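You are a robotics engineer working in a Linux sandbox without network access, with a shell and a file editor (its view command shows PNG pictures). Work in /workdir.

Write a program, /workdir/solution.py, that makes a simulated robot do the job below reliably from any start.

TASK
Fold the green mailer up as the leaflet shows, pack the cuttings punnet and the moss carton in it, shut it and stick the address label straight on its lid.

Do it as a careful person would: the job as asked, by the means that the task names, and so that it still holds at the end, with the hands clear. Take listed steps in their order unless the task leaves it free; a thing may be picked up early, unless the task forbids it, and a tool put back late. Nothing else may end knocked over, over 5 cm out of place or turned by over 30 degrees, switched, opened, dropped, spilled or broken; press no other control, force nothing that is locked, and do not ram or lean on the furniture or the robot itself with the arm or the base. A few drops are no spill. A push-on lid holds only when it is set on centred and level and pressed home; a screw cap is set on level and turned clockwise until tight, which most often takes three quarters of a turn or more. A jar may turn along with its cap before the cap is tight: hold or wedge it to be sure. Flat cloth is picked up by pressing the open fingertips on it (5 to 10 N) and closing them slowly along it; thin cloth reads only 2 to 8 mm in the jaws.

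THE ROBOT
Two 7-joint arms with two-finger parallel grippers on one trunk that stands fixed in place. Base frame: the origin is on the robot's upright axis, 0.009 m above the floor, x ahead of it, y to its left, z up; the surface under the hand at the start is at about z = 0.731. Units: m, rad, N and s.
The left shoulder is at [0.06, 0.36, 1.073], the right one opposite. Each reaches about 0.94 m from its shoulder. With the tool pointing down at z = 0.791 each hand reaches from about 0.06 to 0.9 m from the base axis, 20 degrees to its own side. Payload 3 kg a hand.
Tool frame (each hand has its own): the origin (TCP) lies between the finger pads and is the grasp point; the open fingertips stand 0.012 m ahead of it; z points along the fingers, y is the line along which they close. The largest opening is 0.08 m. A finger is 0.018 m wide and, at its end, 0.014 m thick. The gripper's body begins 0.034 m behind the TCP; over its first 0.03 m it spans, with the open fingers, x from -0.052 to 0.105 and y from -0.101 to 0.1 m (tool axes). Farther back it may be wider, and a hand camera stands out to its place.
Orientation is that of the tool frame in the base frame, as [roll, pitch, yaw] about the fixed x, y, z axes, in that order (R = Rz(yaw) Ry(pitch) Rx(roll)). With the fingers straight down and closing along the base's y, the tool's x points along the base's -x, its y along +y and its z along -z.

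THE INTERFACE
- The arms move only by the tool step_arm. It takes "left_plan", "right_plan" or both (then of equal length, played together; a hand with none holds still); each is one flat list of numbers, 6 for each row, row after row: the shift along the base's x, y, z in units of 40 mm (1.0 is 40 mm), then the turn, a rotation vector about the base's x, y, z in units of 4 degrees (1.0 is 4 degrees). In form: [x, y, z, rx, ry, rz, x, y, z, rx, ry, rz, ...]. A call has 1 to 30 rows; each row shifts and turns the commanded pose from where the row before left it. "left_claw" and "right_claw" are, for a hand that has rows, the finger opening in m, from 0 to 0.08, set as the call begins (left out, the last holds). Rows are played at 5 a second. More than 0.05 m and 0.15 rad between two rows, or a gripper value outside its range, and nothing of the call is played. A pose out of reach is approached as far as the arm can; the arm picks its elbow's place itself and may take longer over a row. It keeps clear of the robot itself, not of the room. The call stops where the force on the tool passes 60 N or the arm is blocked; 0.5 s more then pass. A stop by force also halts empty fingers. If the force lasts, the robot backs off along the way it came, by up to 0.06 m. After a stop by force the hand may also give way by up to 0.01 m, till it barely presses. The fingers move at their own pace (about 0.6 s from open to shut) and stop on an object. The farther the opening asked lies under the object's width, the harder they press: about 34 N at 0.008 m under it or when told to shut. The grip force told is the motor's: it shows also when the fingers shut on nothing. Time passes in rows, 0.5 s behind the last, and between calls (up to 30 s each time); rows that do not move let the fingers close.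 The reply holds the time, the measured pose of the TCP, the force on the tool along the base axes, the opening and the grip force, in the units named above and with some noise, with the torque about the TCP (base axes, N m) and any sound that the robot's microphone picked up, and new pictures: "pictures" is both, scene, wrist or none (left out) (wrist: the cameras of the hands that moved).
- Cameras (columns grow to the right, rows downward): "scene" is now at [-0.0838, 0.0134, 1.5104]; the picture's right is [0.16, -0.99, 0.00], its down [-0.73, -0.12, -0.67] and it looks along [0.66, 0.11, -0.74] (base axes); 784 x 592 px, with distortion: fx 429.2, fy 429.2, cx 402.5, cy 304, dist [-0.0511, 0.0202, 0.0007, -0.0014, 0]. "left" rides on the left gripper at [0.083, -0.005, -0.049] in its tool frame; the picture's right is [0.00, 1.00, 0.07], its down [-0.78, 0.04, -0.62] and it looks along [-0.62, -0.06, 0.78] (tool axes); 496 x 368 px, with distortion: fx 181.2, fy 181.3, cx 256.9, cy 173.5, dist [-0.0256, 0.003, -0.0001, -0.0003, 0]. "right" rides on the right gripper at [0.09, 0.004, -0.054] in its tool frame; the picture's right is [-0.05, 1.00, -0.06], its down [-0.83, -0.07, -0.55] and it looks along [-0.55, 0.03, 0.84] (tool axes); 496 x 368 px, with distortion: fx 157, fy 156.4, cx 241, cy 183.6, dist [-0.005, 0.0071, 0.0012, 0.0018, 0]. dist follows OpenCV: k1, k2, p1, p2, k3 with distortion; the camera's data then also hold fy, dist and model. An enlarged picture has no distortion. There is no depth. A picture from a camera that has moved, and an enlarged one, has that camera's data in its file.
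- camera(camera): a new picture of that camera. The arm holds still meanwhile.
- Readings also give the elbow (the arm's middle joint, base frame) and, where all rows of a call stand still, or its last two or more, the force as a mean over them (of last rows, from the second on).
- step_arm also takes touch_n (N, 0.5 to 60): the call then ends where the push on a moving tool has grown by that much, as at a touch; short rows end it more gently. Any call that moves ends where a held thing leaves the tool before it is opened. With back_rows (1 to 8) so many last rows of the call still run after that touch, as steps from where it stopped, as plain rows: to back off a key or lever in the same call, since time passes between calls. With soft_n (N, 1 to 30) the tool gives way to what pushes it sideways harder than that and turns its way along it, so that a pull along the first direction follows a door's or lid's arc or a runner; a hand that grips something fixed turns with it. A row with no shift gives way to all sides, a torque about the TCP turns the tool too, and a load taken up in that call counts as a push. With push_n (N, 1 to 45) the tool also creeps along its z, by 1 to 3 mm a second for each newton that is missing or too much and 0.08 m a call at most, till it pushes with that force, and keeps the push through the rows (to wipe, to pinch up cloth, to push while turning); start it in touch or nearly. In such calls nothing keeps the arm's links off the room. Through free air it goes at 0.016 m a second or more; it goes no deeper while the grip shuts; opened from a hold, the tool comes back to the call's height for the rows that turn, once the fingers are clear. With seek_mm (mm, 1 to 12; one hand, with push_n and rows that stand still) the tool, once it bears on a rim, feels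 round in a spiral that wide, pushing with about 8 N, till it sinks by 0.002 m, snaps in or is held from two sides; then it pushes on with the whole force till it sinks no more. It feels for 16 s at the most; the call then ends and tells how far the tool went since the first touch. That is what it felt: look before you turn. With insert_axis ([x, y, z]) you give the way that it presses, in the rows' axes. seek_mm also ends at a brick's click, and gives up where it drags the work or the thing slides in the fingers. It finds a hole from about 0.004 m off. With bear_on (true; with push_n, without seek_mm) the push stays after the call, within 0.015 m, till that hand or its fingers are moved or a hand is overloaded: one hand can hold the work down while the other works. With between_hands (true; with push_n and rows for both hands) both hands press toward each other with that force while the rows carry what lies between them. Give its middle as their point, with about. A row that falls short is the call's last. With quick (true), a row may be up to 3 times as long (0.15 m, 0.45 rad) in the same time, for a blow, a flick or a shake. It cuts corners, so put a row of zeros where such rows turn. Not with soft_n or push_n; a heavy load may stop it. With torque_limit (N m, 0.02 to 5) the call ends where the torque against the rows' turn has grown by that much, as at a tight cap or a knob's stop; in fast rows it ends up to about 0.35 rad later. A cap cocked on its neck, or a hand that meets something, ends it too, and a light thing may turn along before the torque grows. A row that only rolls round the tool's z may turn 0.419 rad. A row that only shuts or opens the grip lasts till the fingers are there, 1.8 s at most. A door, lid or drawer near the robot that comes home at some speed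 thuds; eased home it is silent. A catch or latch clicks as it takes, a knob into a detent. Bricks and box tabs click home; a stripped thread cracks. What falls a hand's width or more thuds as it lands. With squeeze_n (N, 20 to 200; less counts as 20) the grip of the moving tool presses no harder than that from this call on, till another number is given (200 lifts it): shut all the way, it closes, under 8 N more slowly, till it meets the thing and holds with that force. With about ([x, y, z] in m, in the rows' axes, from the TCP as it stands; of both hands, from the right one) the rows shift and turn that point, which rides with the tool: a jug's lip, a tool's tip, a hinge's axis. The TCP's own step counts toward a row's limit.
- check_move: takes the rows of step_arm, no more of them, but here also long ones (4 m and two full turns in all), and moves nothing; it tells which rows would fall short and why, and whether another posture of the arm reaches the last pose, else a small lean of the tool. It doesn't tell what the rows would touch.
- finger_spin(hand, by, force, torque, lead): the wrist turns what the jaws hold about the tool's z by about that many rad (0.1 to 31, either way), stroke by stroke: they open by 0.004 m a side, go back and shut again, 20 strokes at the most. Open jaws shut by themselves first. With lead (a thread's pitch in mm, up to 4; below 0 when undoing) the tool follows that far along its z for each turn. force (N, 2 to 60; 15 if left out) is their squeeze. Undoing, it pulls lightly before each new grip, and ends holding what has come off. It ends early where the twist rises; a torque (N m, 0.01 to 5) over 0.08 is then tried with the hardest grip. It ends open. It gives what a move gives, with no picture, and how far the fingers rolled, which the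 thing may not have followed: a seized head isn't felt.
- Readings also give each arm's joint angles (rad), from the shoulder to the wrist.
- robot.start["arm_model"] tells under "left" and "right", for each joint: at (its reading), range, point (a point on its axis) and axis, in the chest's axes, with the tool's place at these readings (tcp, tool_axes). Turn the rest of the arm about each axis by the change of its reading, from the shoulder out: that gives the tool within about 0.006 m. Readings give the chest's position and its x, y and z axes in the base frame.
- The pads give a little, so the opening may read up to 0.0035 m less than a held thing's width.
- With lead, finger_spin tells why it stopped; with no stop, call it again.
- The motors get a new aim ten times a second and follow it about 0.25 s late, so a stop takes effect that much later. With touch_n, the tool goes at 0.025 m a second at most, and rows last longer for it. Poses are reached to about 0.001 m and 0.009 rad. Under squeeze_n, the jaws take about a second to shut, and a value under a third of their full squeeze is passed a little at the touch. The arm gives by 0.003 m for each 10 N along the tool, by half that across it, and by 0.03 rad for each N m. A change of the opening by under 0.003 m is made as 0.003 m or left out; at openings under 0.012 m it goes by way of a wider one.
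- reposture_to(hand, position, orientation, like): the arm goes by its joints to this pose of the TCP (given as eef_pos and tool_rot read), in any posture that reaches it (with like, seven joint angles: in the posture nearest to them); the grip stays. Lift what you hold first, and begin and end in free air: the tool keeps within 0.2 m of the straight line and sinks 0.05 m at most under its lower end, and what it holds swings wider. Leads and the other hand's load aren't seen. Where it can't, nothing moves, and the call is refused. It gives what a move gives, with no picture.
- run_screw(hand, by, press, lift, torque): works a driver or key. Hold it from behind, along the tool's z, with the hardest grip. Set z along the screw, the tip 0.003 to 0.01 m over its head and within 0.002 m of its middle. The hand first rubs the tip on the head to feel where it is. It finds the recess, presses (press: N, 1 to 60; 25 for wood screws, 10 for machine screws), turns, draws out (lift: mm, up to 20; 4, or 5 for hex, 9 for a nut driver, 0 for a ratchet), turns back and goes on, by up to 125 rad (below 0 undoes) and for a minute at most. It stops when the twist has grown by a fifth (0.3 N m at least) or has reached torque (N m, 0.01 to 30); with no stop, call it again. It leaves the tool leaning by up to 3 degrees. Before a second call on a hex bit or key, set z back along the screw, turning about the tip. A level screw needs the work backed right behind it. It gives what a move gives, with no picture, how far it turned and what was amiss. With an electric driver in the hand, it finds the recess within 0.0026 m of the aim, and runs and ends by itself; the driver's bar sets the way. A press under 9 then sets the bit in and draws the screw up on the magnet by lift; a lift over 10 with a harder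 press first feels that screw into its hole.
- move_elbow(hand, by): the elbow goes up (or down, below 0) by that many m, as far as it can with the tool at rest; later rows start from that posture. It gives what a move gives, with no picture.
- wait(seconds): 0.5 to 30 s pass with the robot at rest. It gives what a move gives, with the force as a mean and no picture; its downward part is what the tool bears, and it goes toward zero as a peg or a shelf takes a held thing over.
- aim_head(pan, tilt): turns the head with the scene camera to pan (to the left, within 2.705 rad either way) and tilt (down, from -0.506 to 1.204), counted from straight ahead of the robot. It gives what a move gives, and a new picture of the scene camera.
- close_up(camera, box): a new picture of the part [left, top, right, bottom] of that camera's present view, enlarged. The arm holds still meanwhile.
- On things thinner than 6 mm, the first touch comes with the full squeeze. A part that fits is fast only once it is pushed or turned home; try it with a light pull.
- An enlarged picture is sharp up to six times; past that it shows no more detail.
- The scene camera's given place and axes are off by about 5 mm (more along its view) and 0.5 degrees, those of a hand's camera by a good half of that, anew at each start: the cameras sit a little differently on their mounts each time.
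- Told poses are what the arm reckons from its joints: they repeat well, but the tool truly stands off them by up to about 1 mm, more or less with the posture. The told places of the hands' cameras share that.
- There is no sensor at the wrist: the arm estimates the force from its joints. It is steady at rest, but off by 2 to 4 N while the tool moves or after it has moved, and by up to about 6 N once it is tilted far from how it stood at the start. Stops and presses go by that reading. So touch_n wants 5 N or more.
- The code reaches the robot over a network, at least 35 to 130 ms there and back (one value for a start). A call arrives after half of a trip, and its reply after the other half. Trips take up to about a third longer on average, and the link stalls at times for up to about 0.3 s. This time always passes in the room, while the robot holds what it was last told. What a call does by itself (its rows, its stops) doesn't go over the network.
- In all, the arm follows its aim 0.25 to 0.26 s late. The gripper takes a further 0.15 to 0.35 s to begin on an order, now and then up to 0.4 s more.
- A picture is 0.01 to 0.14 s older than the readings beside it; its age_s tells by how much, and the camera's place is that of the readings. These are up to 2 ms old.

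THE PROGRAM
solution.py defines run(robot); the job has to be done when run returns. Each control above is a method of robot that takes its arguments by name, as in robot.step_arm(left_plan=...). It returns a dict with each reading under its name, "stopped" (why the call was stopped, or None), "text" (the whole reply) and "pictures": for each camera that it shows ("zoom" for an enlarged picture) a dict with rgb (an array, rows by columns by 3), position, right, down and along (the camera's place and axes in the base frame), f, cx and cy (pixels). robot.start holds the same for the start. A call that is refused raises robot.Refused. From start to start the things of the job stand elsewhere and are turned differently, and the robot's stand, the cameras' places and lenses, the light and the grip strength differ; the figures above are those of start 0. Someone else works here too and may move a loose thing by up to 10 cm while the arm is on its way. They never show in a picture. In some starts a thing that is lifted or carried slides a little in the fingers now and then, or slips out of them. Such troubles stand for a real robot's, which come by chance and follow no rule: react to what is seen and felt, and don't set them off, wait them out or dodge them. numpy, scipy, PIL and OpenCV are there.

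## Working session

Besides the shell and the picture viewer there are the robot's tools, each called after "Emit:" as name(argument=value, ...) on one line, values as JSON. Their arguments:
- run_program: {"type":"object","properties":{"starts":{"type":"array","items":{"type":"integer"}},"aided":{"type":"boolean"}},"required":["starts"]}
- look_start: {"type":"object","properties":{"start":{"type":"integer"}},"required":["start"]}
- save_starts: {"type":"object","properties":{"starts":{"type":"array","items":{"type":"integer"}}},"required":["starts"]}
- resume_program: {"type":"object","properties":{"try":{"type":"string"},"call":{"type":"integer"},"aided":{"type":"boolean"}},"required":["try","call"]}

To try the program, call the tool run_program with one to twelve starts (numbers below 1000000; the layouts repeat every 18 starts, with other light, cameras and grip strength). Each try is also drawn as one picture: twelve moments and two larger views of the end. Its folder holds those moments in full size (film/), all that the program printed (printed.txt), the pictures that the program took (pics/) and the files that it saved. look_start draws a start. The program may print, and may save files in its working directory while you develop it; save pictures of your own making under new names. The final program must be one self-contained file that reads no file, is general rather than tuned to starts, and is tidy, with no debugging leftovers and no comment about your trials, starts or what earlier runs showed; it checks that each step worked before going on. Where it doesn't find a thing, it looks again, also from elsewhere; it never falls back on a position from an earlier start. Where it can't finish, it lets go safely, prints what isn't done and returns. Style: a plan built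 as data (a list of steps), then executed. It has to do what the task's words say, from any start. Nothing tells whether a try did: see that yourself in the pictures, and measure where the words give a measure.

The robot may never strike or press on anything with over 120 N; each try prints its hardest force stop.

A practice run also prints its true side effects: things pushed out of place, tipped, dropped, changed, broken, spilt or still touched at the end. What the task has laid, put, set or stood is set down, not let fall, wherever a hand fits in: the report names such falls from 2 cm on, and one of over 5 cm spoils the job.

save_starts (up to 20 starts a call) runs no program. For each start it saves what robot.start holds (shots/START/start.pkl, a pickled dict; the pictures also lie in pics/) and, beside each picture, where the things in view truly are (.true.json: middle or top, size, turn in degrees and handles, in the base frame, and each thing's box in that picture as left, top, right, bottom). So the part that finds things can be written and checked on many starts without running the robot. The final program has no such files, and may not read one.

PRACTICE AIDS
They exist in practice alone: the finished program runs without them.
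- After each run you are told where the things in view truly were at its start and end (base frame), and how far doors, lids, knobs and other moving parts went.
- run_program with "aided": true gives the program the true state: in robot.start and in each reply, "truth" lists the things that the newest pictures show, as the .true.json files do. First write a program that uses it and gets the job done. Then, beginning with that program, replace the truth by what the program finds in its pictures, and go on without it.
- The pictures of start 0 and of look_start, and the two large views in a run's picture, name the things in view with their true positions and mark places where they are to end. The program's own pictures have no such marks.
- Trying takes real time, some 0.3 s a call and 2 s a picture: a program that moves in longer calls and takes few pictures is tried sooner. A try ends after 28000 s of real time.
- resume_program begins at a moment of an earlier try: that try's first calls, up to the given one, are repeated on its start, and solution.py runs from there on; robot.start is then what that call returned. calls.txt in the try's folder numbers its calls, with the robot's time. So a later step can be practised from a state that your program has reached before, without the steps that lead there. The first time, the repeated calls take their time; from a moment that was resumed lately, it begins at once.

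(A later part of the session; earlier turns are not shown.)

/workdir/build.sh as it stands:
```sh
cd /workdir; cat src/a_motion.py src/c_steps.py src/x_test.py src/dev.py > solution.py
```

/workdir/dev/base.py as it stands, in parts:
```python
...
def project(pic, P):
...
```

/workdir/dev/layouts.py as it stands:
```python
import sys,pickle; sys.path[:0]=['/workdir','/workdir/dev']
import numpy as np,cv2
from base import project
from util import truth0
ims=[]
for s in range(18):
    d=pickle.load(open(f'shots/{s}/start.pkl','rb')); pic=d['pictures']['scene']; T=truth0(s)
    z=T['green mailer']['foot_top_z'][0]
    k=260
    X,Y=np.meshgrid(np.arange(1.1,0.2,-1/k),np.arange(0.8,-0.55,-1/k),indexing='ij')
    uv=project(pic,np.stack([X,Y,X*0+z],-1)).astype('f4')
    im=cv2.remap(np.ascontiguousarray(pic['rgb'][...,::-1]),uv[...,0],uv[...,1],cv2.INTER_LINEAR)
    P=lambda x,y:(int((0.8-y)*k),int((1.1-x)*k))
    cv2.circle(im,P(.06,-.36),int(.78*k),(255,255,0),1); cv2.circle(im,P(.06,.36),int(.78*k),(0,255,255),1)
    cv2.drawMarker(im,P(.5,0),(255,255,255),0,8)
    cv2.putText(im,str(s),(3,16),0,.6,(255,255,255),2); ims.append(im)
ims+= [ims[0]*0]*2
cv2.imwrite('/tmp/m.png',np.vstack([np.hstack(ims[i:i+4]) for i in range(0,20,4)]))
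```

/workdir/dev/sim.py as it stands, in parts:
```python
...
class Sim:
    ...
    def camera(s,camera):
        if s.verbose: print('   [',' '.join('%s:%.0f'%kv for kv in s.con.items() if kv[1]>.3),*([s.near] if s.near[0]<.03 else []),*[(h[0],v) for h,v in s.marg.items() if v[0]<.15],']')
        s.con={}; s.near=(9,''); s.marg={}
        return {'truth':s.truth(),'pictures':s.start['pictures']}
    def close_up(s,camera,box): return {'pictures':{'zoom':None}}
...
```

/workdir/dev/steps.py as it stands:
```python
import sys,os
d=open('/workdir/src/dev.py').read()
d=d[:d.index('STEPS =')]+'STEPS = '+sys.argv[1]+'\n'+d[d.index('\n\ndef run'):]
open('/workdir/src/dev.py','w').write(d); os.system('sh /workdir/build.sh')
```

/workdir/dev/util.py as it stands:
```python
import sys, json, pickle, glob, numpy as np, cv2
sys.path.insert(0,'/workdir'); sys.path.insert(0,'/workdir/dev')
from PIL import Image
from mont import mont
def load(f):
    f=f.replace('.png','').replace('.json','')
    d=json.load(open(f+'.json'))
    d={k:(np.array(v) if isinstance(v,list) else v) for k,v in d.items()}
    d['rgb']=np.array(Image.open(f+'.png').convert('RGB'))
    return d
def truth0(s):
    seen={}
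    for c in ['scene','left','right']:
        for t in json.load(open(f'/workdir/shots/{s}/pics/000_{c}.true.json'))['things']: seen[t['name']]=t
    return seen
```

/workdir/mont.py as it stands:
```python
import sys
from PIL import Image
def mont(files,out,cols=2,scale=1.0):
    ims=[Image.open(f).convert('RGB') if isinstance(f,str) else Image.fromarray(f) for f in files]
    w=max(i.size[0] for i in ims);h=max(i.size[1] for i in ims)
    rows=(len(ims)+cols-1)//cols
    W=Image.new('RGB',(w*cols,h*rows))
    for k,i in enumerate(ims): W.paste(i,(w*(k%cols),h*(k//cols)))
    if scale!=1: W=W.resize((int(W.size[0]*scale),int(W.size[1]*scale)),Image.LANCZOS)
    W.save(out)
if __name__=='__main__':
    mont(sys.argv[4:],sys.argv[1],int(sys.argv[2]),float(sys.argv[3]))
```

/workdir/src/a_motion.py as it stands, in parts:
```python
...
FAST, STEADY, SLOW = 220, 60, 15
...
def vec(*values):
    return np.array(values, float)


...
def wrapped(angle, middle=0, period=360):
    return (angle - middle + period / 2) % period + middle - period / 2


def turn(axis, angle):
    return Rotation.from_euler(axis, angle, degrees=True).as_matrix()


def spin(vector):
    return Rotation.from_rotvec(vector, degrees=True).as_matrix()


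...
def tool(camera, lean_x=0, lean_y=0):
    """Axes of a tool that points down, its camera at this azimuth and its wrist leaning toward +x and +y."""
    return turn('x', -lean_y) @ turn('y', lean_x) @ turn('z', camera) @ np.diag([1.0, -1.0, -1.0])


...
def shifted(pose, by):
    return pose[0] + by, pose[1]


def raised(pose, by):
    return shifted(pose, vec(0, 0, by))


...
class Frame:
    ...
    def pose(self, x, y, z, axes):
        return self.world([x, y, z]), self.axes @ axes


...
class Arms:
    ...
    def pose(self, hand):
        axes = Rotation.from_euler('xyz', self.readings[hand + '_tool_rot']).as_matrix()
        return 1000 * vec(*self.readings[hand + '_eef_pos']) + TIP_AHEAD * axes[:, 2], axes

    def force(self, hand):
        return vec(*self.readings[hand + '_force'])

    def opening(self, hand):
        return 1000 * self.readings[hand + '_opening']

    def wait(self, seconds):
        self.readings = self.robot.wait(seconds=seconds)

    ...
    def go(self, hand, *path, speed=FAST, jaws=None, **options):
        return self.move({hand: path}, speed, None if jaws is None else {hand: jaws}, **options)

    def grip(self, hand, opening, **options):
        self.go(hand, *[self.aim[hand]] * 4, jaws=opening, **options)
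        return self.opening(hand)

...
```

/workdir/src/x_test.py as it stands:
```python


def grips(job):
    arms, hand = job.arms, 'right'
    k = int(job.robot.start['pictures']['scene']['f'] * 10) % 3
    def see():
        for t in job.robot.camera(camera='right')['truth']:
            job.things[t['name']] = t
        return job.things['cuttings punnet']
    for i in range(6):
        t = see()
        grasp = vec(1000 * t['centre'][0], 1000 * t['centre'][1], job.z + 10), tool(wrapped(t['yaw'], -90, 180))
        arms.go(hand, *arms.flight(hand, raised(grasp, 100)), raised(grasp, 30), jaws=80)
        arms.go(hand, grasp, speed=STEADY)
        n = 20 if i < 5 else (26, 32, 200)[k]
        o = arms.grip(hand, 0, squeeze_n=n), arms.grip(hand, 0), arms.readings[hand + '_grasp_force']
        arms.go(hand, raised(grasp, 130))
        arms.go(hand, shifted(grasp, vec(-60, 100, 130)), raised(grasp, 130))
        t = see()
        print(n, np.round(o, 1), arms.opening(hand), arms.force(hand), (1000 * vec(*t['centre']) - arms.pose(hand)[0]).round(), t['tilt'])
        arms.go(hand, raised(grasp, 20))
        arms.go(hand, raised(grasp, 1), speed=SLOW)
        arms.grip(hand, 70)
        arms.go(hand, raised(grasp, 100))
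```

Emit:
run_program(starts=[1,19,37,55], aided=true)

```text
start 1: the program ran to its end; ended at 111 s after 77 calls; force stops 0; side effects: none; picture: runs/034_start1/film.png
truly, at the start (base frame, m): green mailer middle [0.487, 0.145, 0.736], turned -99.0 degrees; cuttings punnet middle [0.497, -0.423, 0.746], turned -39.0 degrees; green mailer inside top [0.491, 0.144, 0.738], turned -99.0 degrees; moss carton middle [0.371, -0.183, 0.743], turned 68.0 degrees; address label middle [0.491, -0.254, 0.81], turned -81.0 degrees; label feeder middle [0.536, -0.247, 0.772], turned -81.0 degrees; mailer leaflet middle [0.689, -0.357, 0.876], turned -103.0 degrees; light switch rocker middle [0.873, 0.11, 1.188], turned to 7.0 degrees (shut -7.0, open 7.0); green mailer right inner wall middle [0.457, -0.042, 0.736], turned to -0.0 degrees (shut 90.0, open 0.0); green mailer back wall middle [0.57, 0.131, 0.736], turned to -0.0 degrees (shut 90.0, open 0.0); green mailer left back ear middle [0.585, 0.238, 0.736], turned to 0.0 degrees (shut 90.0, open 0.0); green mailer lid middle [0.65, 0.118, 0.736], turned to -0.0 degrees (shut 90.0, open 0.0); green mailer left lid wing middle [0.666, 0.217, 0.736], turned to 0.0 degrees (shut 90.0, open 0.0); green mailer right wall top middle [0.463, -0.008, 0.736], turned to -0.0 degrees (shut 90.0, open 0.0); clear pane middle [0.295, -0.527, 0.793], turned -138.0 degrees; green mailer left outer wall middle [0.507, 0.263, 0.736], turned to -0.0 degrees (shut 90.0, open 0.0)
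truly, at the end (base frame, m): green mailer middle [0.487, 0.145, 0.736], turned -99.0 degrees; cuttings punnet middle [0.497, -0.424, 0.746], turned -39.0 degrees; green mailer inside top [0.491, 0.144, 0.738], turned -99.0 degrees; moss carton middle [0.371, -0.183, 0.743], turned 68.0 degrees; address label middle [0.491, -0.254, 0.81], turned -81.0 degrees; corner post middle [0.504, -0.581, 0.804], turned -102.0 degrees; mailer leaflet middle [0.689, -0.357, 0.876], turned -103.0 degrees; label feeder middle [0.536, -0.247, 0.772], turned -81.0 degrees; corner post middle [0.496, -0.618, 0.804], turned -102.0 degrees; clear pane middle [0.323, -0.558, 0.793], turned -138.0 degrees; clear pane middle [0.349, -0.586, 0.793], turned -138.0 degrees; clear pane middle [0.374, -0.614, 0.793], turned -138.0 degrees; clear pane middle [0.295, -0.527, 0.793], turned -138.0 degrees; corner post middle [0.488, -0.655, 0.804], turned -102.0 degrees; post holder middle [0.492, -0.637, 0.748], turned -102.0 degrees; pane holder middle [0.335, -0.571, 0.747], turned -138.0 degrees
truly, parts that move: light switch rocker turns from -7 (shut) to 7 (open) degrees: 7 at the start, 7 to 7 on the way, 7 at the end; green mailer right inner wall turns from 90 (shut) to 0 (open) degrees: -0 at the start, -0 to -0 on the way, -0 at the end; green mailer back wall turns from 90 (shut) to 0 (open) degrees: -0 at the start, -0 to -0 on the way, -0 at the end; green mailer left back ear turns from 90 (shut) to 0 (open) degrees: 0 at the start, 0 to 0 on the way, 0 at the end; green mailer lid turns from 90 (shut) to 0 (open) degrees: -0 at the start, -0 to -0 on the way, -0 at the end; green mailer left lid wing turns from 90 (shut) to 0 (open) degrees: 0 at the start, 0 to 0 on the way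, 0 at the end; green mailer right wall top turns from 90 (shut) to 0 (open) degrees: -0 at the start, -0 to -0 on the way, -0 at the end; green mailer left outer wall turns from 90 (shut) to 0 (open) degrees: -0 at the start, -0 to -0 on the way, -0 at the end
1  (487, 145, 736, -99.0, 0) 
20 [45.3 45.3 17.9] 45.3 [ 1.6 -0.1 -0.2] [-1.  1. -0.] 0
20 [45.3 45.3 17.4] 45.3 [1.1 0.1 1.8] [0. 0. 0.] 0
20 [45.6 45.6 18.6] 45.6 [ 1.5 -0.1  1. ] [-1.  0.  1.] 0
20 [45.6 45.6 17.3] 45.6 [ 1.2 -0.3  0.6] [-1.  1.  1.] 0
20 [45.6 45.6 17.4] 45.3 [-0.1 -0.3 -0.1] [-0.  0.  0.] 0
32 [45.3 45.3 29.1] 45.3 [ 1.8  0.5 -0.4] [-1.  1.  1.] 0

start 19: the program ran to its end; ended at 108 s after 77 calls; force stops 0; side effects: none; picture: runs/034_start19/film.png
truly, at the start (base frame, m): green mailer middle [0.487, 0.145, 0.736], turned -99.0 degrees; cuttings punnet middle [0.498, -0.423, 0.746], turned -39.0 degrees; green mailer inside top [0.491, 0.144, 0.738], turned -99.0 degrees; moss carton middle [0.371, -0.183, 0.743], turned 68.0 degrees; address label middle [0.491, -0.254, 0.81], turned -81.0 degrees; mailer leaflet middle [0.69, -0.357, 0.876], turned -103.0 degrees; green mailer back wall middle [0.569, 0.131, 0.736], turned to -0.0 degrees (shut 90.0, open 0.0); green mailer left outer wall middle [0.507, 0.263, 0.736], turned to -0.0 degrees (shut 90.0, open 0.0); green mailer left back ear middle [0.585, 0.238, 0.736], turned to 0.0 degrees (shut 90.0, open 0.0); green mailer front wall middle [0.406, 0.158, 0.736], turned to -0.0 degrees (shut 90.0, open 0.0); green mailer left front ear middle [0.424, 0.264, 0.736], turned to -0.0 degrees (shut 90.0, open 0.0); green mailer left wall top middle [0.512, 0.298, 0.736], turned to -0.0 degrees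 (shut 90.0, open 0.0); label feeder middle [0.536, -0.247, 0.772], turned -81.0 degrees; green mailer right back ear middle [0.551, 0.026, 0.736], turned to 0.0 degrees (shut 90.0, open 0.0); green mailer right outer wall middle [0.468, 0.026, 0.736], turned to -0.0 degrees (shut 90.0, open 0.0); green mailer lid middle [0.65, 0.118, 0.736], turned to -0.0 degrees (shut 90.0, open 0.0)
truly, at the end (base frame, m): green mailer middle [0.487, 0.145, 0.736], turned -99.0 degrees; cuttings punnet middle [0.494, -0.426, 0.746], turned -39.0 degrees; green mailer inside top [0.491, 0.144, 0.738], turned -99.0 degrees; moss carton middle [0.371, -0.183, 0.743], turned 68.0 degrees; address label middle [0.491, -0.254, 0.81], turned -81.0 degrees; corner post middle [0.504, -0.581, 0.804], turned -102.0 degrees; corner post middle [0.496, -0.618, 0.804], turned -102.0 degrees; mailer leaflet middle [0.69, -0.357, 0.876], turned -103.0 degrees; label feeder middle [0.536, -0.247, 0.772], turned -81.0 degrees; clear pane middle [0.323, -0.558, 0.793], turned -138.0 degrees; clear pane middle [0.349, -0.586, 0.793], turned -138.0 degrees; clear pane middle [0.295, -0.527, 0.793], turned -138.0 degrees; clear pane middle [0.375, -0.614, 0.793], turned -138.0 degrees; corner post middle [0.488, -0.655, 0.804], turned -102.0 degrees; post holder middle [0.492, -0.636, 0.748], turned -102.0 degrees; pane holder middle [0.335, -0.571, 0.747], turned -138.0 degrees
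truly, parts that move: green mailer back wall turns from 90 (shut) to 0 (open) degrees: -0 at the start, -0 to -0 on the way, -0 at the end; green mailer left outer wall turns from 90 (shut) to 0 (open) degrees: -0 at the start, -0 to -0 on the way, -0 at the end; green mailer left back ear turns from 90 (shut) to 0 (open) degrees: 0 at the start, 0 to 0 on the way, 0 at the end; green mailer front wall turns from 90 (shut) to 0 (open) degrees: -0 at the start, -0 to -0 on the way, -0 at the end; green mailer left front ear turns from 90 (shut) to 0 (open) degrees: -0 at the start, -0 to -0 on the way, -0 at the end; green mailer left wall top turns from 90 (shut) to 0 (open) degrees: -0 at the start, -0 to -0 on the way, -0 at the end; green mailer right back ear turns from 90 (shut) to 0 (open) degrees: 0 at the start, 0 to 0 on the way, 0 at the end; green mailer right outer wall turns from 90 (shut) to 0 (open) degrees: -0 at the start, -0 to -0 on the way, -0 at the end
1  (487, 145, 736, -99.0, 0) 
20 [45.4 45.4 18.4] 45.400000000000006 [-0.5  0.6 -1.2] [-0.  0. -1.] 0
20 [45.4 45.4 19.3] 45.400000000000006 [-1.9  2.   0.4] [-0.  0. -1.] 0
20 [45.4 45.4 18.5] 45.400000000000006 [-2.1  0.1  0.8] [ 0. -1. -0.] 0
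20 [45.4 45.4 18.5] 45.400000000000006 [-1.7  0.5 -0.1] [ 0. -1. -1.] 0
20 [45.4 45.4 18.8] 45.400000000000006 [ 0.1 -0.4  0.3] [-0.  0. -1.] 0
200 [45.1 45.1 27.9] 45.1 [-1.1  0.2 -0.7] [ 1.  0. -1.] 0

start 37: the program ran to its end; ended at 102 s after 77 calls; force stops 0; side effects: pk cuttings is still touched; picture: runs/034_start37/film.png
truly, at the start (base frame, m): green mailer middle [0.487, 0.145, 0.736], turned -99.0 degrees; cuttings punnet middle [0.498, -0.423, 0.746], turned -39.0 degrees; green mailer inside top [0.491, 0.144, 0.738], turned -99.0 degrees; moss carton middle [0.371, -0.183, 0.743], turned 68.0 degrees; address label middle [0.491, -0.254, 0.81], turned -81.0 degrees; label feeder middle [0.536, -0.247, 0.772], turned -81.0 degrees; mailer leaflet middle [0.69, -0.357, 0.876], turned -103.0 degrees; green mailer lid middle [0.65, 0.118, 0.736], turned to -0.0 degrees (shut 90.0, open 0.0); green mailer tuck flap middle [0.726, 0.106, 0.736], turned to -0.0 degrees (shut 90.0, open 0.0); corner post middle [0.504, -0.581, 0.804], turned -102.0 degrees; green mailer right lid wing middle [0.634, 0.02, 0.736], turned to 0.0 degrees (shut 90.0, open 0.0); green mailer back wall middle [0.569, 0.131, 0.736], turned to -0.0 degrees (shut 90.0, open 0.0); green mailer left lid wing middle [0.666, 0.217, 0.736], turned to 0.0 degrees (shut 90.0, open 0.0); green mailer right back ear middle [0.551, 0.026, 0.736], turned to 0.0 degrees (shut 90.0, open 0.0); green mailer left back ear middle [0.585, 0.238, 0.736], turned to 0.0 degrees (shut 90.0, open 0.0); green mailer right inner wall middle [0.457, -0.042, 0.736], turned to -0.0 degrees (shut 90.0, open 0.0)
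truly, at the end (base frame, m): green mailer middle [0.487, 0.145, 0.736], turned -99.0 degrees; cuttings punnet middle [0.482, -0.441, 0.846], turned -38.0 degrees; green mailer inside top [0.491, 0.144, 0.738], turned -99.0 degrees; moss carton middle [0.371, -0.183, 0.743], turned 68.0 degrees; address label middle [0.491, -0.254, 0.81], turned -81.0 degrees; corner post middle [0.504, -0.581, 0.804], turned -102.0 degrees; corner post middle [0.496, -0.618, 0.804], turned -102.0 degrees; mailer leaflet middle [0.69, -0.357, 0.876], turned -103.0 degrees; label feeder middle [0.536, -0.247, 0.772], turned -81.0 degrees; clear pane middle [0.349, -0.586, 0.793], turned -138.0 degrees; clear pane middle [0.323, -0.558, 0.793], turned -138.0 degrees; clear pane middle [0.375, -0.614, 0.793], turned -138.0 degrees; clear pane middle [0.295, -0.527, 0.793], turned -138.0 degrees; corner post middle [0.488, -0.655, 0.804], turned -102.0 degrees; post holder middle [0.492, -0.636, 0.748], turned -102.0 degrees; pane holder middle [0.335, -0.571, 0.747], turned -138.0 degrees
truly, parts that move: green mailer lid turns from 90 (shut) to 0 (open) degrees: -0 at the start, -0 to -0 on the way, -0 at the end; green mailer tuck flap turns from 90 (shut) to 0 (open) degrees: -0 at the start, -0 to -0 on the way, -0 at the end; green mailer right lid wing turns from 90 (shut) to 0 (open) degrees: 0 at the start, 0 to 0 on the way, 0 at the end; green mailer back wall turns from 90 (shut) to 0 (open) degrees: -0 at the start, -0 to -0 on the way, -0 at the end; green mailer left lid wing turns from 90 (shut) to 0 (open) degrees: 0 at the start, 0 to 0 on the way, 0 at the end; green mailer right back ear turns from 90 (shut) to 0 (open) degrees: 0 at the start, 0 to 0 on the way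, 0 at the end; green mailer left back ear turns from 90 (shut) to 0 (open) degrees: 0 at the start, 0 to 0 on the way, 0 at the end; green mailer right inner wall turns from 90 (shut) to 0 (open) degrees: -0 at the start, -0 to -0 on the way, -0 at the end
1  (487, 145, 736, -99.0, 0) 
20 [45.2 45.2 19.7] 45.199999999999996 [-0.2  0.6  0.6] [-1.  0.  1.] 0
20 [45.6 45.6 17.1] 45.6 [-0.7  0.3  1.1] [-1.  1.  0.] 0
20 [45.6 45.6 17.6] 45.6 [-0.5  1.4  0.1] [-1.  1.  1.] 0
20 [45.6 45.6 17.3] 45.6 [0.3 0.7 0.6] [-1.  1.  1.] 0
20 [45.6 45.6 18.1] 45.6 [-0.8  0.6  0.3] [-1. -0.  1.] 0
32 [45.2 45.2 28.1] 45.199999999999996 [0.1 1.  0.9] [-1. -0.  1.] 1

start 55: the program ran to its end; ended at 104 s after 77 calls; force stops 0; side effects: none; picture: runs/034_start55/film.png
truly, at the start (base frame, m): green mailer middle [0.487, 0.145, 0.736], turned -99.0 degrees; cuttings punnet middle [0.497, -0.423, 0.746], turned -39.0 degrees; green mailer inside top [0.491, 0.144, 0.738], turned -99.0 degrees; moss carton middle [0.371, -0.183, 0.743], turned 68.0 degrees; address label middle [0.491, -0.254, 0.81], turned -81.0 degrees; green mailer left back ear middle [0.585, 0.238, 0.736], turned to 0.0 degrees (shut 90.0, open 0.0); green mailer left lid wing middle [0.666, 0.217, 0.736], turned to 0.0 degrees (shut 90.0, open 0.0); mailer leaflet middle [0.689, -0.357, 0.876], turned -103.0 degrees; green mailer back wall middle [0.57, 0.131, 0.736], turned to -0.0 degrees (shut 90.0, open 0.0); green mailer left outer wall middle [0.507, 0.263, 0.736], turned to -0.0 degrees (shut 90.0, open 0.0); green mailer lid middle [0.65, 0.118, 0.736], turned to -0.0 degrees (shut 90.0, open 0.0); green mailer left wall top middle [0.512, 0.297, 0.736], turned to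 -0.0 degrees (shut 90.0, open 0.0); label feeder middle [0.536, -0.247, 0.772], turned -81.0 degrees; green mailer left inner wall middle [0.518, 0.331, 0.736], turned to -0.0 degrees (shut 90.0, open 0.0); green mailer tuck flap middle [0.726, 0.106, 0.736], turned to -0.0 degrees (shut 90.0, open 0.0); green mailer left front ear middle [0.424, 0.264, 0.736], turned to -0.0 degrees (shut 90.0, open 0.0)
truly, at the end (base frame, m): green mailer middle [0.487, 0.145, 0.736], turned -99.0 degrees; cuttings punnet middle [0.497, -0.425, 0.746], turned -39.0 degrees; green mailer inside top [0.491, 0.144, 0.738], turned -99.0 degrees; moss carton middle [0.371, -0.183, 0.743], turned 68.0 degrees; address label middle [0.491, -0.254, 0.81], turned -81.0 degrees; corner post middle [0.504, -0.581, 0.804], turned -102.0 degrees; mailer leaflet middle [0.689, -0.357, 0.876], turned -103.0 degrees; corner post middle [0.496, -0.618, 0.804], turned -102.0 degrees; label feeder middle [0.536, -0.247, 0.772], turned -81.0 degrees; clear pane middle [0.349, -0.586, 0.793], turned -138.0 degrees; clear pane middle [0.323, -0.558, 0.793], turned -138.0 degrees; clear pane middle [0.374, -0.614, 0.793], turned -138.0 degrees; clear pane middle [0.295, -0.527, 0.793], turned -138.0 degrees; corner post middle [0.488, -0.655, 0.804], turned -102.0 degrees; green mailer left back ear middle [0.585, 0.238, 0.736], turned to 0.0 degrees (shut 90.0, open 0.0); post holder middle [0.492, -0.637, 0.748], turned -102.0 degrees
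truly, parts that move: green mailer left back ear turns from 90 (shut) to 0 (open) degrees: 0 at the start, 0 to 0 on the way, 0 at the end; green mailer left lid wing turns from 90 (shut) to 0 (open) degrees: 0 at the start, 0 to 0 on the way, 0 at the end; green mailer back wall turns from 90 (shut) to 0 (open) degrees: -0 at the start, -0 to -0 on the way, -0 at the end; green mailer left outer wall turns from 90 (shut) to 0 (open) degrees: -0 at the start, -0 to -0 on the way, -0 at the end; green mailer lid turns from 90 (shut) to 0 (open) degrees: -0 at the start, -0 to -0 on the way, -0 at the end; green mailer left wall top turns from 90 (shut) to 0 (open) degrees: -0 at the start, -0 to -0 on the way, -0 at the end; green mailer left inner wall turns from 90 (shut) to 0 (open) degrees: -0 at the start, -0 to -0 on the way, -0 at the end; green mailer tuck flap turns from 90 (shut) to 0 (open) degrees: -0 at the start, -0 to -0 on the way, -0 at the end
1  (487, 145, 736, -99.0, 0) 
20 [45.6 45.6 16.8] 45.6 [2.2 2.  2.5] [-1.  1.  0.] 0
20 [45.6 45.6 17.6] 45.6 [ 1.7  0.9 -0.2] [-2.  2.  0.] 0
20 [45.6 45.6 16.9] 45.6 [ 2.6  1.3 -0.9] [-0.  0.  0.] 0
20 [45.6 45.6 17.3] 45.6 [ 1.7  1.9 -1.4] [-1.  1.  1.] 0
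20 [45.6 45.6 17.1] 45.6 [ 0.9  1.8 -0.7] [-0.  0. -1.] 0
26 [45.6 45.6 26.9] 45.6 [ 1.3  1.  -0.6] [-1.  1.  1.] 0
```

```bash
cd /workdir && ls runs/034_start37/film runs/034_start37/pics | grep png | tr '\n' ' '; tail -12 runs/034_start37/calls.txt | tr '\n' ';'; python3 mont.py /tmp/m.png 3 0.7 $(ls runs/034_start37/pics/*right.png | tail -2) $(ls runs/034_start37/film/* | tail -1)
```

```text
00_0s.png 01_7s.png 02_18s.png 03_24s.png 04_34s.png 05_45s.png 06_56s.png 07_66s.png 08_78s.png 09_83s.png 10_95s.png 11_102s.png 000_left.png 000_right.png 000_scene.png 002_scene.png 003_left.png 004_right.png 005_right.png 014_right.png 020_right.png 029_right.png 035_right.png 044_right.png 050_right.png 059_right.png 065_right.png 074_right.png 080_right.png 089_right.png 66 87.0 s step_arm;67 88.2 s step_arm;68 90.2 s step_arm;69 91.6 s step_arm;70 92.8 s step_arm;71 94.6 s step_arm;72 94.7 s camera;73 95.9 s step_arm;74 97.9 s step_arm;75 99.7 s step_arm;76 100.9 s step_arm;77 102.0 s wait;
```

View /tmp/m.png

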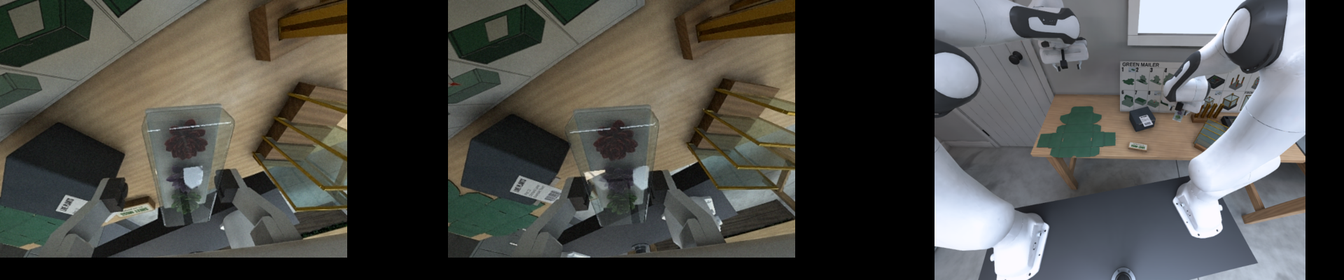

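```bash
cd /workdir && cat >> src/x_test.py <<'E'


def cling(job):
    arms, hand = job.arms, 'right'
    def see(tag):
        for t in job.robot.camera(camera='right')['truth']:
            job.things[t['name']] = t
        t = job.things['cuttings punnet']; p, R = arms.pose(hand)
        print(tag, arms.opening(hand), ((1000 * vec(*t['centre']) - p) @ R).round(), t['tilt'], arms.force(hand))
    see('start')
    job.robot.close_up(camera='right', box=[260, 190, 400, 300])
    print([l for l in arms.readings['text'].split('\n') if not re.match('(left|right)_|chest|head|time', l)])
    arms.wait(5); see('wait')
    arms.grip(hand, 80); see('open')
    p = arms.aim[hand]
    arms.go(hand, raised(p, -90)); arms.go(hand, raised(p, -104), speed=SLOW); see('down')
    arms.go(hand, raised(p, -70), speed=SLOW); see('up')
E
python3 dev/steps.py "[(cling,)]"
```

```text
(no output)
```

Emit:
resume_program(try="034_start37", call=77, aided=true)

```text
start 37: the program ran to its end; ended at 114 s after 15 calls; force stops 1, the hardest at 60 N; side effects: pk cuttings is still touched; pk cuttings was dropped, not set down; cuttings punnet was let fall 10 cm into its place; picture: runs/035_start37/film.png
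truly, at the start (base frame, m): green mailer middle [0.487, 0.145, 0.736], turned -99.0 degrees; cuttings punnet middle [0.498, -0.423, 0.746], turned -39.0 degrees; green mailer inside top [0.491, 0.144, 0.738], turned -99.0 degrees; moss carton middle [0.371, -0.183, 0.743], turned 68.0 degrees; address label middle [0.491, -0.254, 0.81], turned -81.0 degrees; label feeder middle [0.536, -0.247, 0.772], turned -81.0 degrees; mailer leaflet middle [0.69, -0.357, 0.876], turned -103.0 degrees; green mailer lid middle [0.65, 0.118, 0.736], turned to -0.0 degrees (shut 90.0, open 0.0); green mailer tuck flap middle [0.726, 0.106, 0.736], turned to -0.0 degrees (shut 90.0, open 0.0); corner post middle [0.504, -0.581, 0.804], turned -102.0 degrees; green mailer right lid wing middle [0.634, 0.02, 0.736], turned to 0.0 degrees (shut 90.0, open 0.0); green mailer back wall middle [0.569, 0.131, 0.736], turned to -0.0 degrees (shut 90.0, open 0.0); green mailer left lid wing middle [0.666, 0.217, 0.736], turned to 0.0 degrees (shut 90.0, open 0.0); green mailer right back ear middle [0.551, 0.026, 0.736], turned to 0.0 degrees (shut 90.0, open 0.0); green mailer left back ear middle [0.585, 0.238, 0.736], turned to 0.0 degrees (shut 90.0, open 0.0); green mailer right inner wall middle [0.457, -0.042, 0.736], turned to -0.0 degrees (shut 90.0, open 0.0)
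truly, at the end (base frame, m): green mailer middle [0.487, 0.145, 0.736], turned -99.0 degrees; cuttings punnet middle [0.476, -0.452, 0.746], turned -52.0 degrees; green mailer inside top [0.491, 0.144, 0.738], turned -99.0 degrees; moss carton middle [0.371, -0.183, 0.743], turned 68.0 degrees; address label middle [0.491, -0.254, 0.81], turned -81.0 degrees; corner post middle [0.504, -0.581, 0.804], turned -102.0 degrees; corner post middle [0.496, -0.618, 0.804], turned -102.0 degrees; label feeder middle [0.536, -0.247, 0.772], turned -81.0 degrees; post holder middle [0.492, -0.636, 0.748], turned -102.0 degrees; pane holder middle [0.335, -0.571, 0.747], turned -138.0 degrees; clear pane middle [0.349, -0.586, 0.793], turned -138.0 degrees; clear pane middle [0.323, -0.558, 0.793], turned -138.0 degrees; mailer leaflet middle [0.69, -0.357, 0.876], turned -103.0 degrees; clear pane middle [0.375, -0.614, 0.793], turned -138.0 degrees; clear pane middle [0.295, -0.527, 0.793], turned -138.0 degrees; corner post middle [0.488, -0.655, 0.804], turned -102.0 degrees
truly, parts that move: green mailer lid turns from 90 (shut) to 0 (open) degrees: -0 at the start, -0 to -0 on the way, -0 at the end; green mailer tuck flap turns from 90 (shut) to 0 (open) degrees: -0 at the start, -0 to -0 on the way, -0 at the end; green mailer right lid wing turns from 90 (shut) to 0 (open) degrees: 0 at the start, 0 to 0 on the way, 0 at the end; green mailer back wall turns from 90 (shut) to 0 (open) degrees: -0 at the start, -0 to -0 on the way, -0 at the end; green mailer left lid wing turns from 90 (shut) to 0 (open) degrees: 0 at the start, 0 to 0 on the way, 0 at the end; green mailer right back ear turns from 90 (shut) to 0 (open) degrees: 0 at the start, 0 to 0 on the way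, 0 at the end; green mailer left back ear turns from 90 (shut) to 0 (open) degrees: 0 at the start, 0 to 0 on the way, 0 at the end; green mailer right inner wall turns from 90 (shut) to 0 (open) degrees: -0 at the start, -0 to -0 on the way, -0 at the end
103  (487, 145, 736, -99.0, 0) 
start 70.6 [-2. 12. -1.] 1 [-0.5  0.4  0. ]
[]
wait 70.6 [-2. 12. -1.] 1 [0.  0.3 0.2]
open 80.0 [-1. 17. -0.] 0 [-0.3  0.2  0.1]
  > stopped in row 3 (right hand): the force on the tool passed its limit at 60 N (the readings are from after the
TROUBLE cling stopped in row 3 (right hand): the force on the tool passed its limit at 60 N (the readings are from after the stop); the commanded pose is now the me
113  (487, 145, 736, -99.0, 0) [0, 0, 1] [0, 0, 1]
```

```bash
cd /workdir
cat > src/x_test.py <<'E'


def cling(job):
    arms, hand = job.arms, 'right'
    def see():
        for t in job.robot.camera(camera='right')['truth']:
            job.things[t['name']] = t
        t = job.things['cuttings punnet']; p, R = arms.pose(hand)
        return t, ((1000 * vec(*t['centre']) - p) @ R)[1]
    def follows():
        p, a = arms.aim[hand], see()[1]
        arms.go(hand, shifted(p, -np.sign(a) * 6 * p[1][:, 1]), speed=STEADY)
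        return abs(see()[1] - a) < 3
    k = 0
    for i in range(41):
        t, off = see()
        if abs(off) > 6:
            print('\nCLING', i, round(off), end=' ')
            for j in range(6):
                name = ('down', 'pitch', 'roll')[(k + j) % 3]; p = arms.aim[hand]
                q = {'down': raised(p, -3), 'pitch': (p[0], spin(6 * p[1][:, 1]) @ p[1]), 'roll': (p[0], spin(np.sign(off) * 6 * p[1][:, 0]) @ p[1])}[name]
                arms.go(hand, q, speed=SLOW); f = arms.force(hand); arms.go(hand, p, speed=SLOW)
                still = follows()
                print(name, f, still, end=' ')
                if not still: break
            k += 1; print()
            t, off = see()
        lean = 4 * (i % 2)
        grasp = vec(1000 * t['centre'][0], 1000 * t['centre'][1], job.z + 10), turn('z', wrapped(t['yaw'], -90, 180)) @ tool(0, lean)
        arms.go(hand, grasp, speed=STEADY)
        if i == 40: break
        arms.grip(hand, 0, squeeze_n=20)
        arms.go(hand, raised(grasp, 10), raised(grasp, 1), speed=STEADY / 2)
        print('%.1f' % arms.opening(hand), end=' ')
        arms.grip(hand, 70)
E
python3 dev/steps.py "[(cling,)]"
```

```text
(no output)
```

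Emit:
resume_program(try="034_start37", call=63, aided=true)

```text
start 37: the program ran to its end; ended at 386 s after 269 calls; force stops 0; side effects: the hand isn't clear of pk cuttings; picture: runs/036_start37/film.png
truly, at the start (base frame, m): green mailer middle [0.487, 0.145, 0.736], turned -99.0 degrees; cuttings punnet middle [0.498, -0.423, 0.746], turned -39.0 degrees; green mailer inside top [0.491, 0.144, 0.738], turned -99.0 degrees; moss carton middle [0.371, -0.183, 0.743], turned 68.0 degrees; address label middle [0.491, -0.254, 0.81], turned -81.0 degrees; label feeder middle [0.536, -0.247, 0.772], turned -81.0 degrees; mailer leaflet middle [0.69, -0.357, 0.876], turned -103.0 degrees; green mailer lid middle [0.65, 0.118, 0.736], turned to -0.0 degrees (shut 90.0, open 0.0); green mailer tuck flap middle [0.726, 0.106, 0.736], turned to -0.0 degrees (shut 90.0, open 0.0); corner post middle [0.504, -0.581, 0.804], turned -102.0 degrees; green mailer right lid wing middle [0.634, 0.02, 0.736], turned to 0.0 degrees (shut 90.0, open 0.0); green mailer back wall middle [0.569, 0.131, 0.736], turned to -0.0 degrees (shut 90.0, open 0.0); green mailer left lid wing middle [0.666, 0.217, 0.736], turned to 0.0 degrees (shut 90.0, open 0.0); green mailer right back ear middle [0.551, 0.026, 0.736], turned to 0.0 degrees (shut 90.0, open 0.0); green mailer left back ear middle [0.585, 0.238, 0.736], turned to 0.0 degrees (shut 90.0, open 0.0); green mailer right inner wall middle [0.457, -0.042, 0.736], turned to -0.0 degrees (shut 90.0, open 0.0)
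truly, at the end (base frame, m): green mailer middle [0.487, 0.145, 0.736], turned -99.0 degrees; cuttings punnet middle [0.513, -0.393, 0.746], turned -38.0 degrees; green mailer inside top [0.491, 0.144, 0.738], turned -99.0 degrees; moss carton middle [0.371, -0.183, 0.743], turned 68.0 degrees; address label middle [0.494, -0.253, 0.81], turned -79.0 degrees; label feeder middle [0.538, -0.244, 0.772], turned -79.0 degrees; mailer leaflet middle [0.692, -0.357, 0.876], turned -103.0 degrees; corner post middle [0.504, -0.581, 0.804], turned -102.0 degrees; corner post middle [0.496, -0.618, 0.804], turned -102.0 degrees; post holder middle [0.492, -0.636, 0.748], turned -102.0 degrees; pane holder middle [0.335, -0.571, 0.747], turned -138.0 degrees; clear pane middle [0.323, -0.558, 0.793], turned -138.0 degrees; clear pane middle [0.349, -0.586, 0.793], turned -138.0 degrees; clear pane middle [0.295, -0.527, 0.793], turned -138.0 degrees; clear pane middle [0.375, -0.614, 0.793], turned -138.0 degrees; corner post middle [0.488, -0.655, 0.804], turned -102.0 degrees
truly, parts that move: green mailer lid turns from 90 (shut) to 0 (open) degrees: -0 at the start, -0 to -0 on the way, -0 at the end; green mailer tuck flap turns from 90 (shut) to 0 (open) degrees: -0 at the start, -0 to -0 on the way, -0 at the end; green mailer right lid wing turns from 90 (shut) to 0 (open) degrees: 0 at the start, 0 to 0 on the way, 0 at the end; green mailer back wall turns from 90 (shut) to 0 (open) degrees: -0 at the start, -0 to -0 on the way, -0 at the end; green mailer left lid wing turns from 90 (shut) to 0 (open) degrees: 0 at the start, 0 to 0 on the way, 0 at the end; green mailer right back ear turns from 90 (shut) to 0 (open) degrees: 0 at the start, 0 to 0 on the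 way, 0 at the end; green mailer left back ear turns from 90 (shut) to 0 (open) degrees: 0 at the start, 0 to 0 on the way, 0 at the end; green mailer right inner wall turns from 90 (shut) to 0 (open) degrees: -0 at the start, -0 to -0 on the way, -0 at the end
86  (487, 145, 736, -99.0, 0) 

CLING 0 11 down [-1.4 -0.5  5.8] True pitch [0.1 0.4 0.1] True roll [-0.8  0.6  1. ] True down [-0.8  0.5  1.9] True pitch [-0.3  0.   1.6] True roll [0.7 1.2 1.8] True 
45.6 45.6 45.6 45.6 45.6 45.6 
CLING 6 12 pitch [0.  0.6 0.2] True roll [0.6 0.1 0.8] True down [-0.5  1.1  0.7] True pitch [ 0.6 -2.9  2.1] True roll [-0.3  0.9  1.8] True down [-1.4 -6.4  5.4] True 
45.6 45.6 45.6 45.6 45.6 45.6 45.6 45.6 45.6 45.6 45.6 45.6 45.6 45.6 45.6 45.6 45.6 45.6 45.6 45.6 45.6 45.6 45.6 45.6 45.6 45.6 45.6 45.2 45.6 45.6 45.6 45.6 45.6 45.6
```

```bash
cd /workdir
python3 dev/layouts.py
```

```text
(no output)
```

View /tmp/m.png

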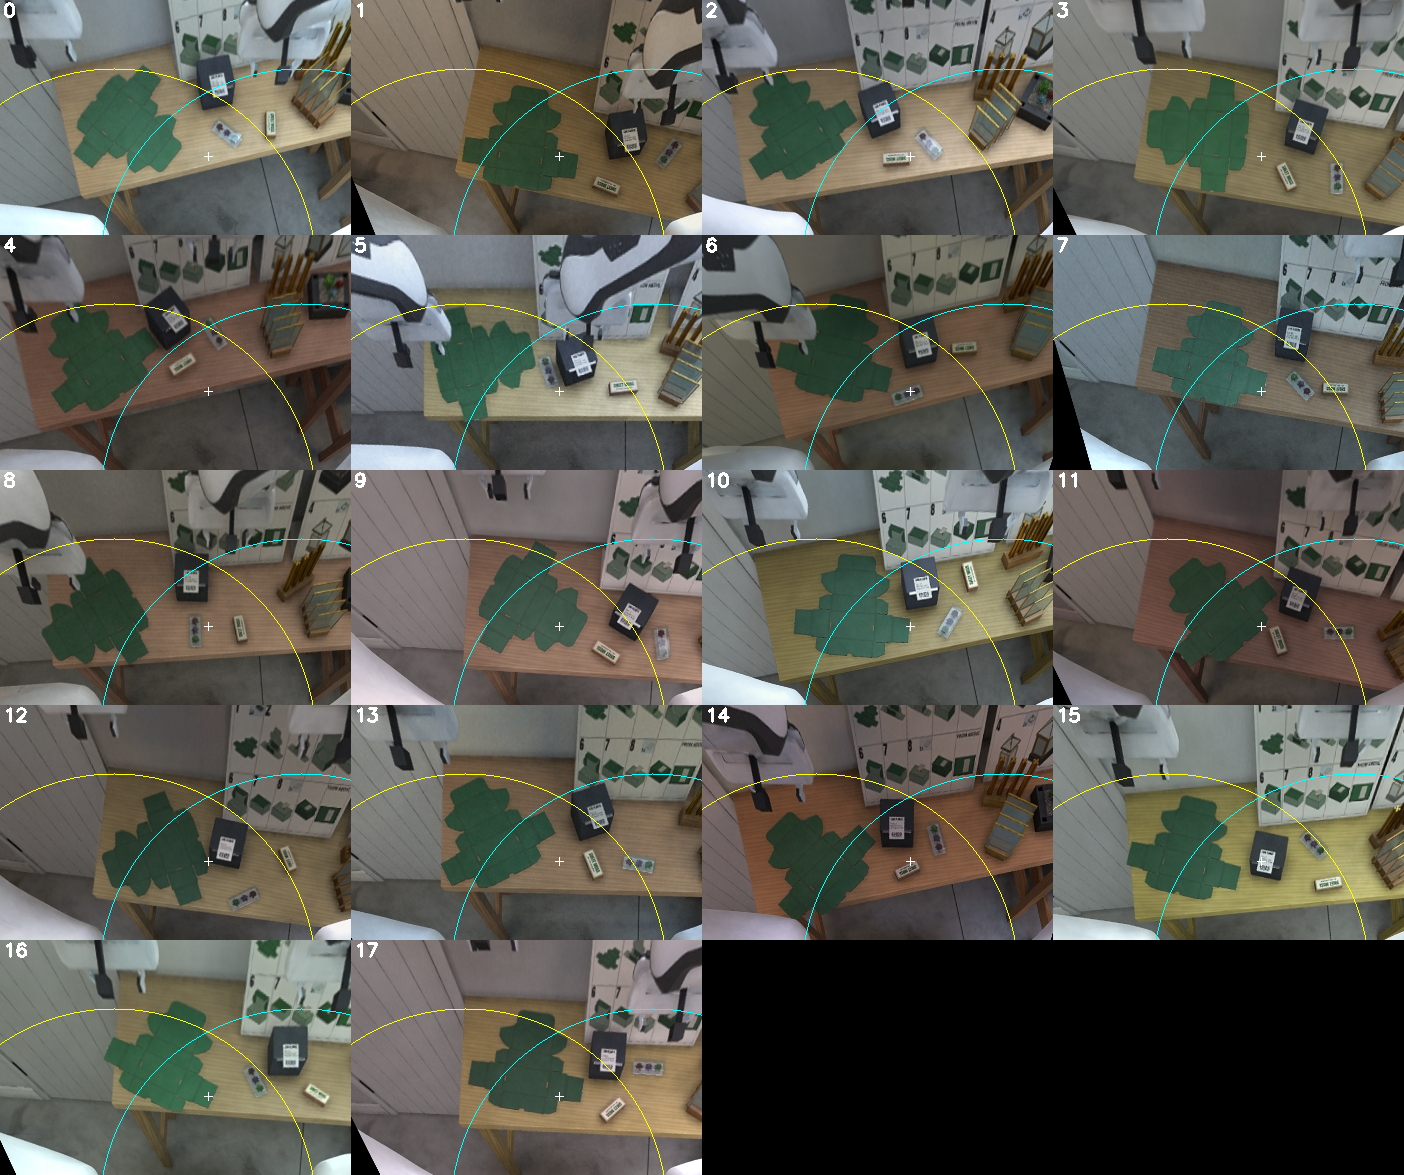

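```bash
cd /workdir && ls runs/029_start1/pics | head -5; python3 - <<'E'
import sys,pickle,os; sys.path[:0]=['/workdir','/workdir/dev']
import numpy as np,cv2
from base import project
from util import truth0
rows=[]
S=sorted(map(int,os.listdir('shots')))[:24]
for cam in('scene','right'):
  for name in('cuttings punnet','moss carton'):
    r=[]
    for s in S:
        d=pickle.load(open(f'shots/{s}/start.pkl','rb')); pic=d['pictures'][cam]; t=truth0(s).get(name) or truth0(s%18)[name]
        a=np.radians(t['yaw']); U,V=np.meshgrid(np.arange(-85,85,1.5),np.arange(-43,43,1.5),indexing='ij')
        P=np.stack([t['centre'][0]+(U*np.cos(a)-V*np.sin(a))/1000,t['centre'][1]+(U*np.sin(a)+V*np.cos(a))/1000,U*0+t['foot_top_z'][1]],-1)
        uv=project(pic,P).astype('f4'); r.append(cv2.remap(np.ascontiguousarray(pic['rgb'][...,::-1]),uv[...,0],uv[...,1],cv2.INTER_CUBIC))
    rows.append(np.hstack(r))
cv2.imwrite('/tmp/m.png',np.vstack(rows)); print({k:v for k,v in pic.items() if k!='rgb'})
for s in range(18):
    d=pickle.load(open(f'shots/{s}/start.pkl','rb')); T=truth0(s); print(s,np.round(d['left_eef_pos'],2),np.round(d['right_eef_pos'],2),d['head pan, tilt'],[int(1000*v) for n in('cuttings punnet','moss carton','label feeder') for v in T.get(n,{'size':[]})['size']],round(1000*(T['address label']['centre'][2]-T['green mailer']['foot_top_z'][0])))
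E
```

```text
372_scene.json
372_scene.png
373_left.json
373_left.png
374_right.json
{'position': array([ 0.4419, -0.2919,  1.0564]), 'right': array([0.0352, 0.9972, 0.0664]), 'down': array([ 0.8337, -0.0659,  0.5482]), 'along': array([ 0.551 ,  0.0362, -0.8337]), 'f': 174.3, 'cx': 254.6, 'cy': 186.2, 'fy': 174.2, 'dist': array([-0.0148, -0.0012,  0.0004,  0.0006,  0.    ]), 'model': 'radial', 'age_s': 0.039}
0 [0.5  0.38 1.05] [ 0.54 -0.16  0.99] [0.166, 0.834] [115, 46, 22, 95, 38, 18, 120, 118, 75] 76
1 [0.6  0.17 1.07] [ 0.45 -0.26  0.97] [-0.161, 0.929] [115, 46, 22, 102, 41, 17, 120, 118, 75] 75
2 [0.52 0.43 1.  ] [0.61 0.01 1.07] [0.255, 0.833] [115, 46, 22, 101, 41, 17, 120, 118, 75] 75
3 [0.48 0.21 1.09] [ 0.51 -0.18  1.05] [-0.051, 0.908] [115, 46, 22, 104, 42, 16, 120, 118, 75] 75
4 [0.44 0.36 1.06] [ 0.64 -0.01  1.01] [0.168, 0.806] [115, 46, 22, 102, 41, 17, 120, 118, 75] 75
5 [0.44 0.37 0.98] [ 0.48 -0.07  0.97] [0.148, 0.883] [115, 46, 22, 106, 42, 18, 120, 118, 75] 76
6 [0.4  0.33 1.01] [ 0.57 -0.12  1.09] [0.227, 0.812] [115, 46, 22, 95, 38, 18, 120, 118, 75] 76
7 [0.66 0.23 1.08] [ 0.52 -0.27  1.07] [-0.216, 0.99] [115, 46, 22, 99, 40, 17, 120, 118, 75] 75
8 [0.38 0.36 1.04] [ 0.55 -0.06  0.98] [0.188, 0.883] [115, 46, 22, 98, 39, 16, 120, 118, 75] 76
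9 [0.63 0.13 1.01] [ 0.46 -0.26  1.02] [-0.072, 0.902] [115, 46, 22, 104, 42, 16, 120, 118, 75] 76
10 [0.53 0.35 1.  ] [ 0.49 -0.16  1.05] [0.098, 0.894] [115, 46, 22, 100, 40, 17, 120, 118, 75] 75
11 [0.63 0.29 1.04] [ 0.59 -0.22  0.98] [-0.12, 0.895] [115, 46, 22, 107, 43, 17, 120, 118, 75] 75
12 [0.62 0.29 1.01] [ 0.51 -0.26  1.06] [0.0, 0.96] [115, 46, 22, 96, 38, 16] 75
13 [0.53 0.31 1.03] [ 0.62 -0.28  1.08] [0.026, 0.895] [115, 46, 22, 104, 41, 17] 75
14 [0.46 0.33 1.01] [ 0.65 -0.01  1.06] [0.276, 0.901] [115, 46, 22, 93, 37, 17, 120, 118, 75] 76
15 [0.49 0.29 1.05] [ 0.53 -0.16  1.06] [0.035, 0.927] [115, 46, 22, 101, 40, 16, 120, 118, 75] 75
16 [0.52 0.2  1.04] [ 0.47 -0.26  1.06] [-0.208, 0.864] [115, 46, 22, 93, 37, 18, 120, 118, 75] 76
17 [0.61 0.14 1.06] [ 0.48 -0.27  1.01] [-0.147, 0.866] [115, 46, 22, 99, 40, 18, 120, 118, 75] 75
```

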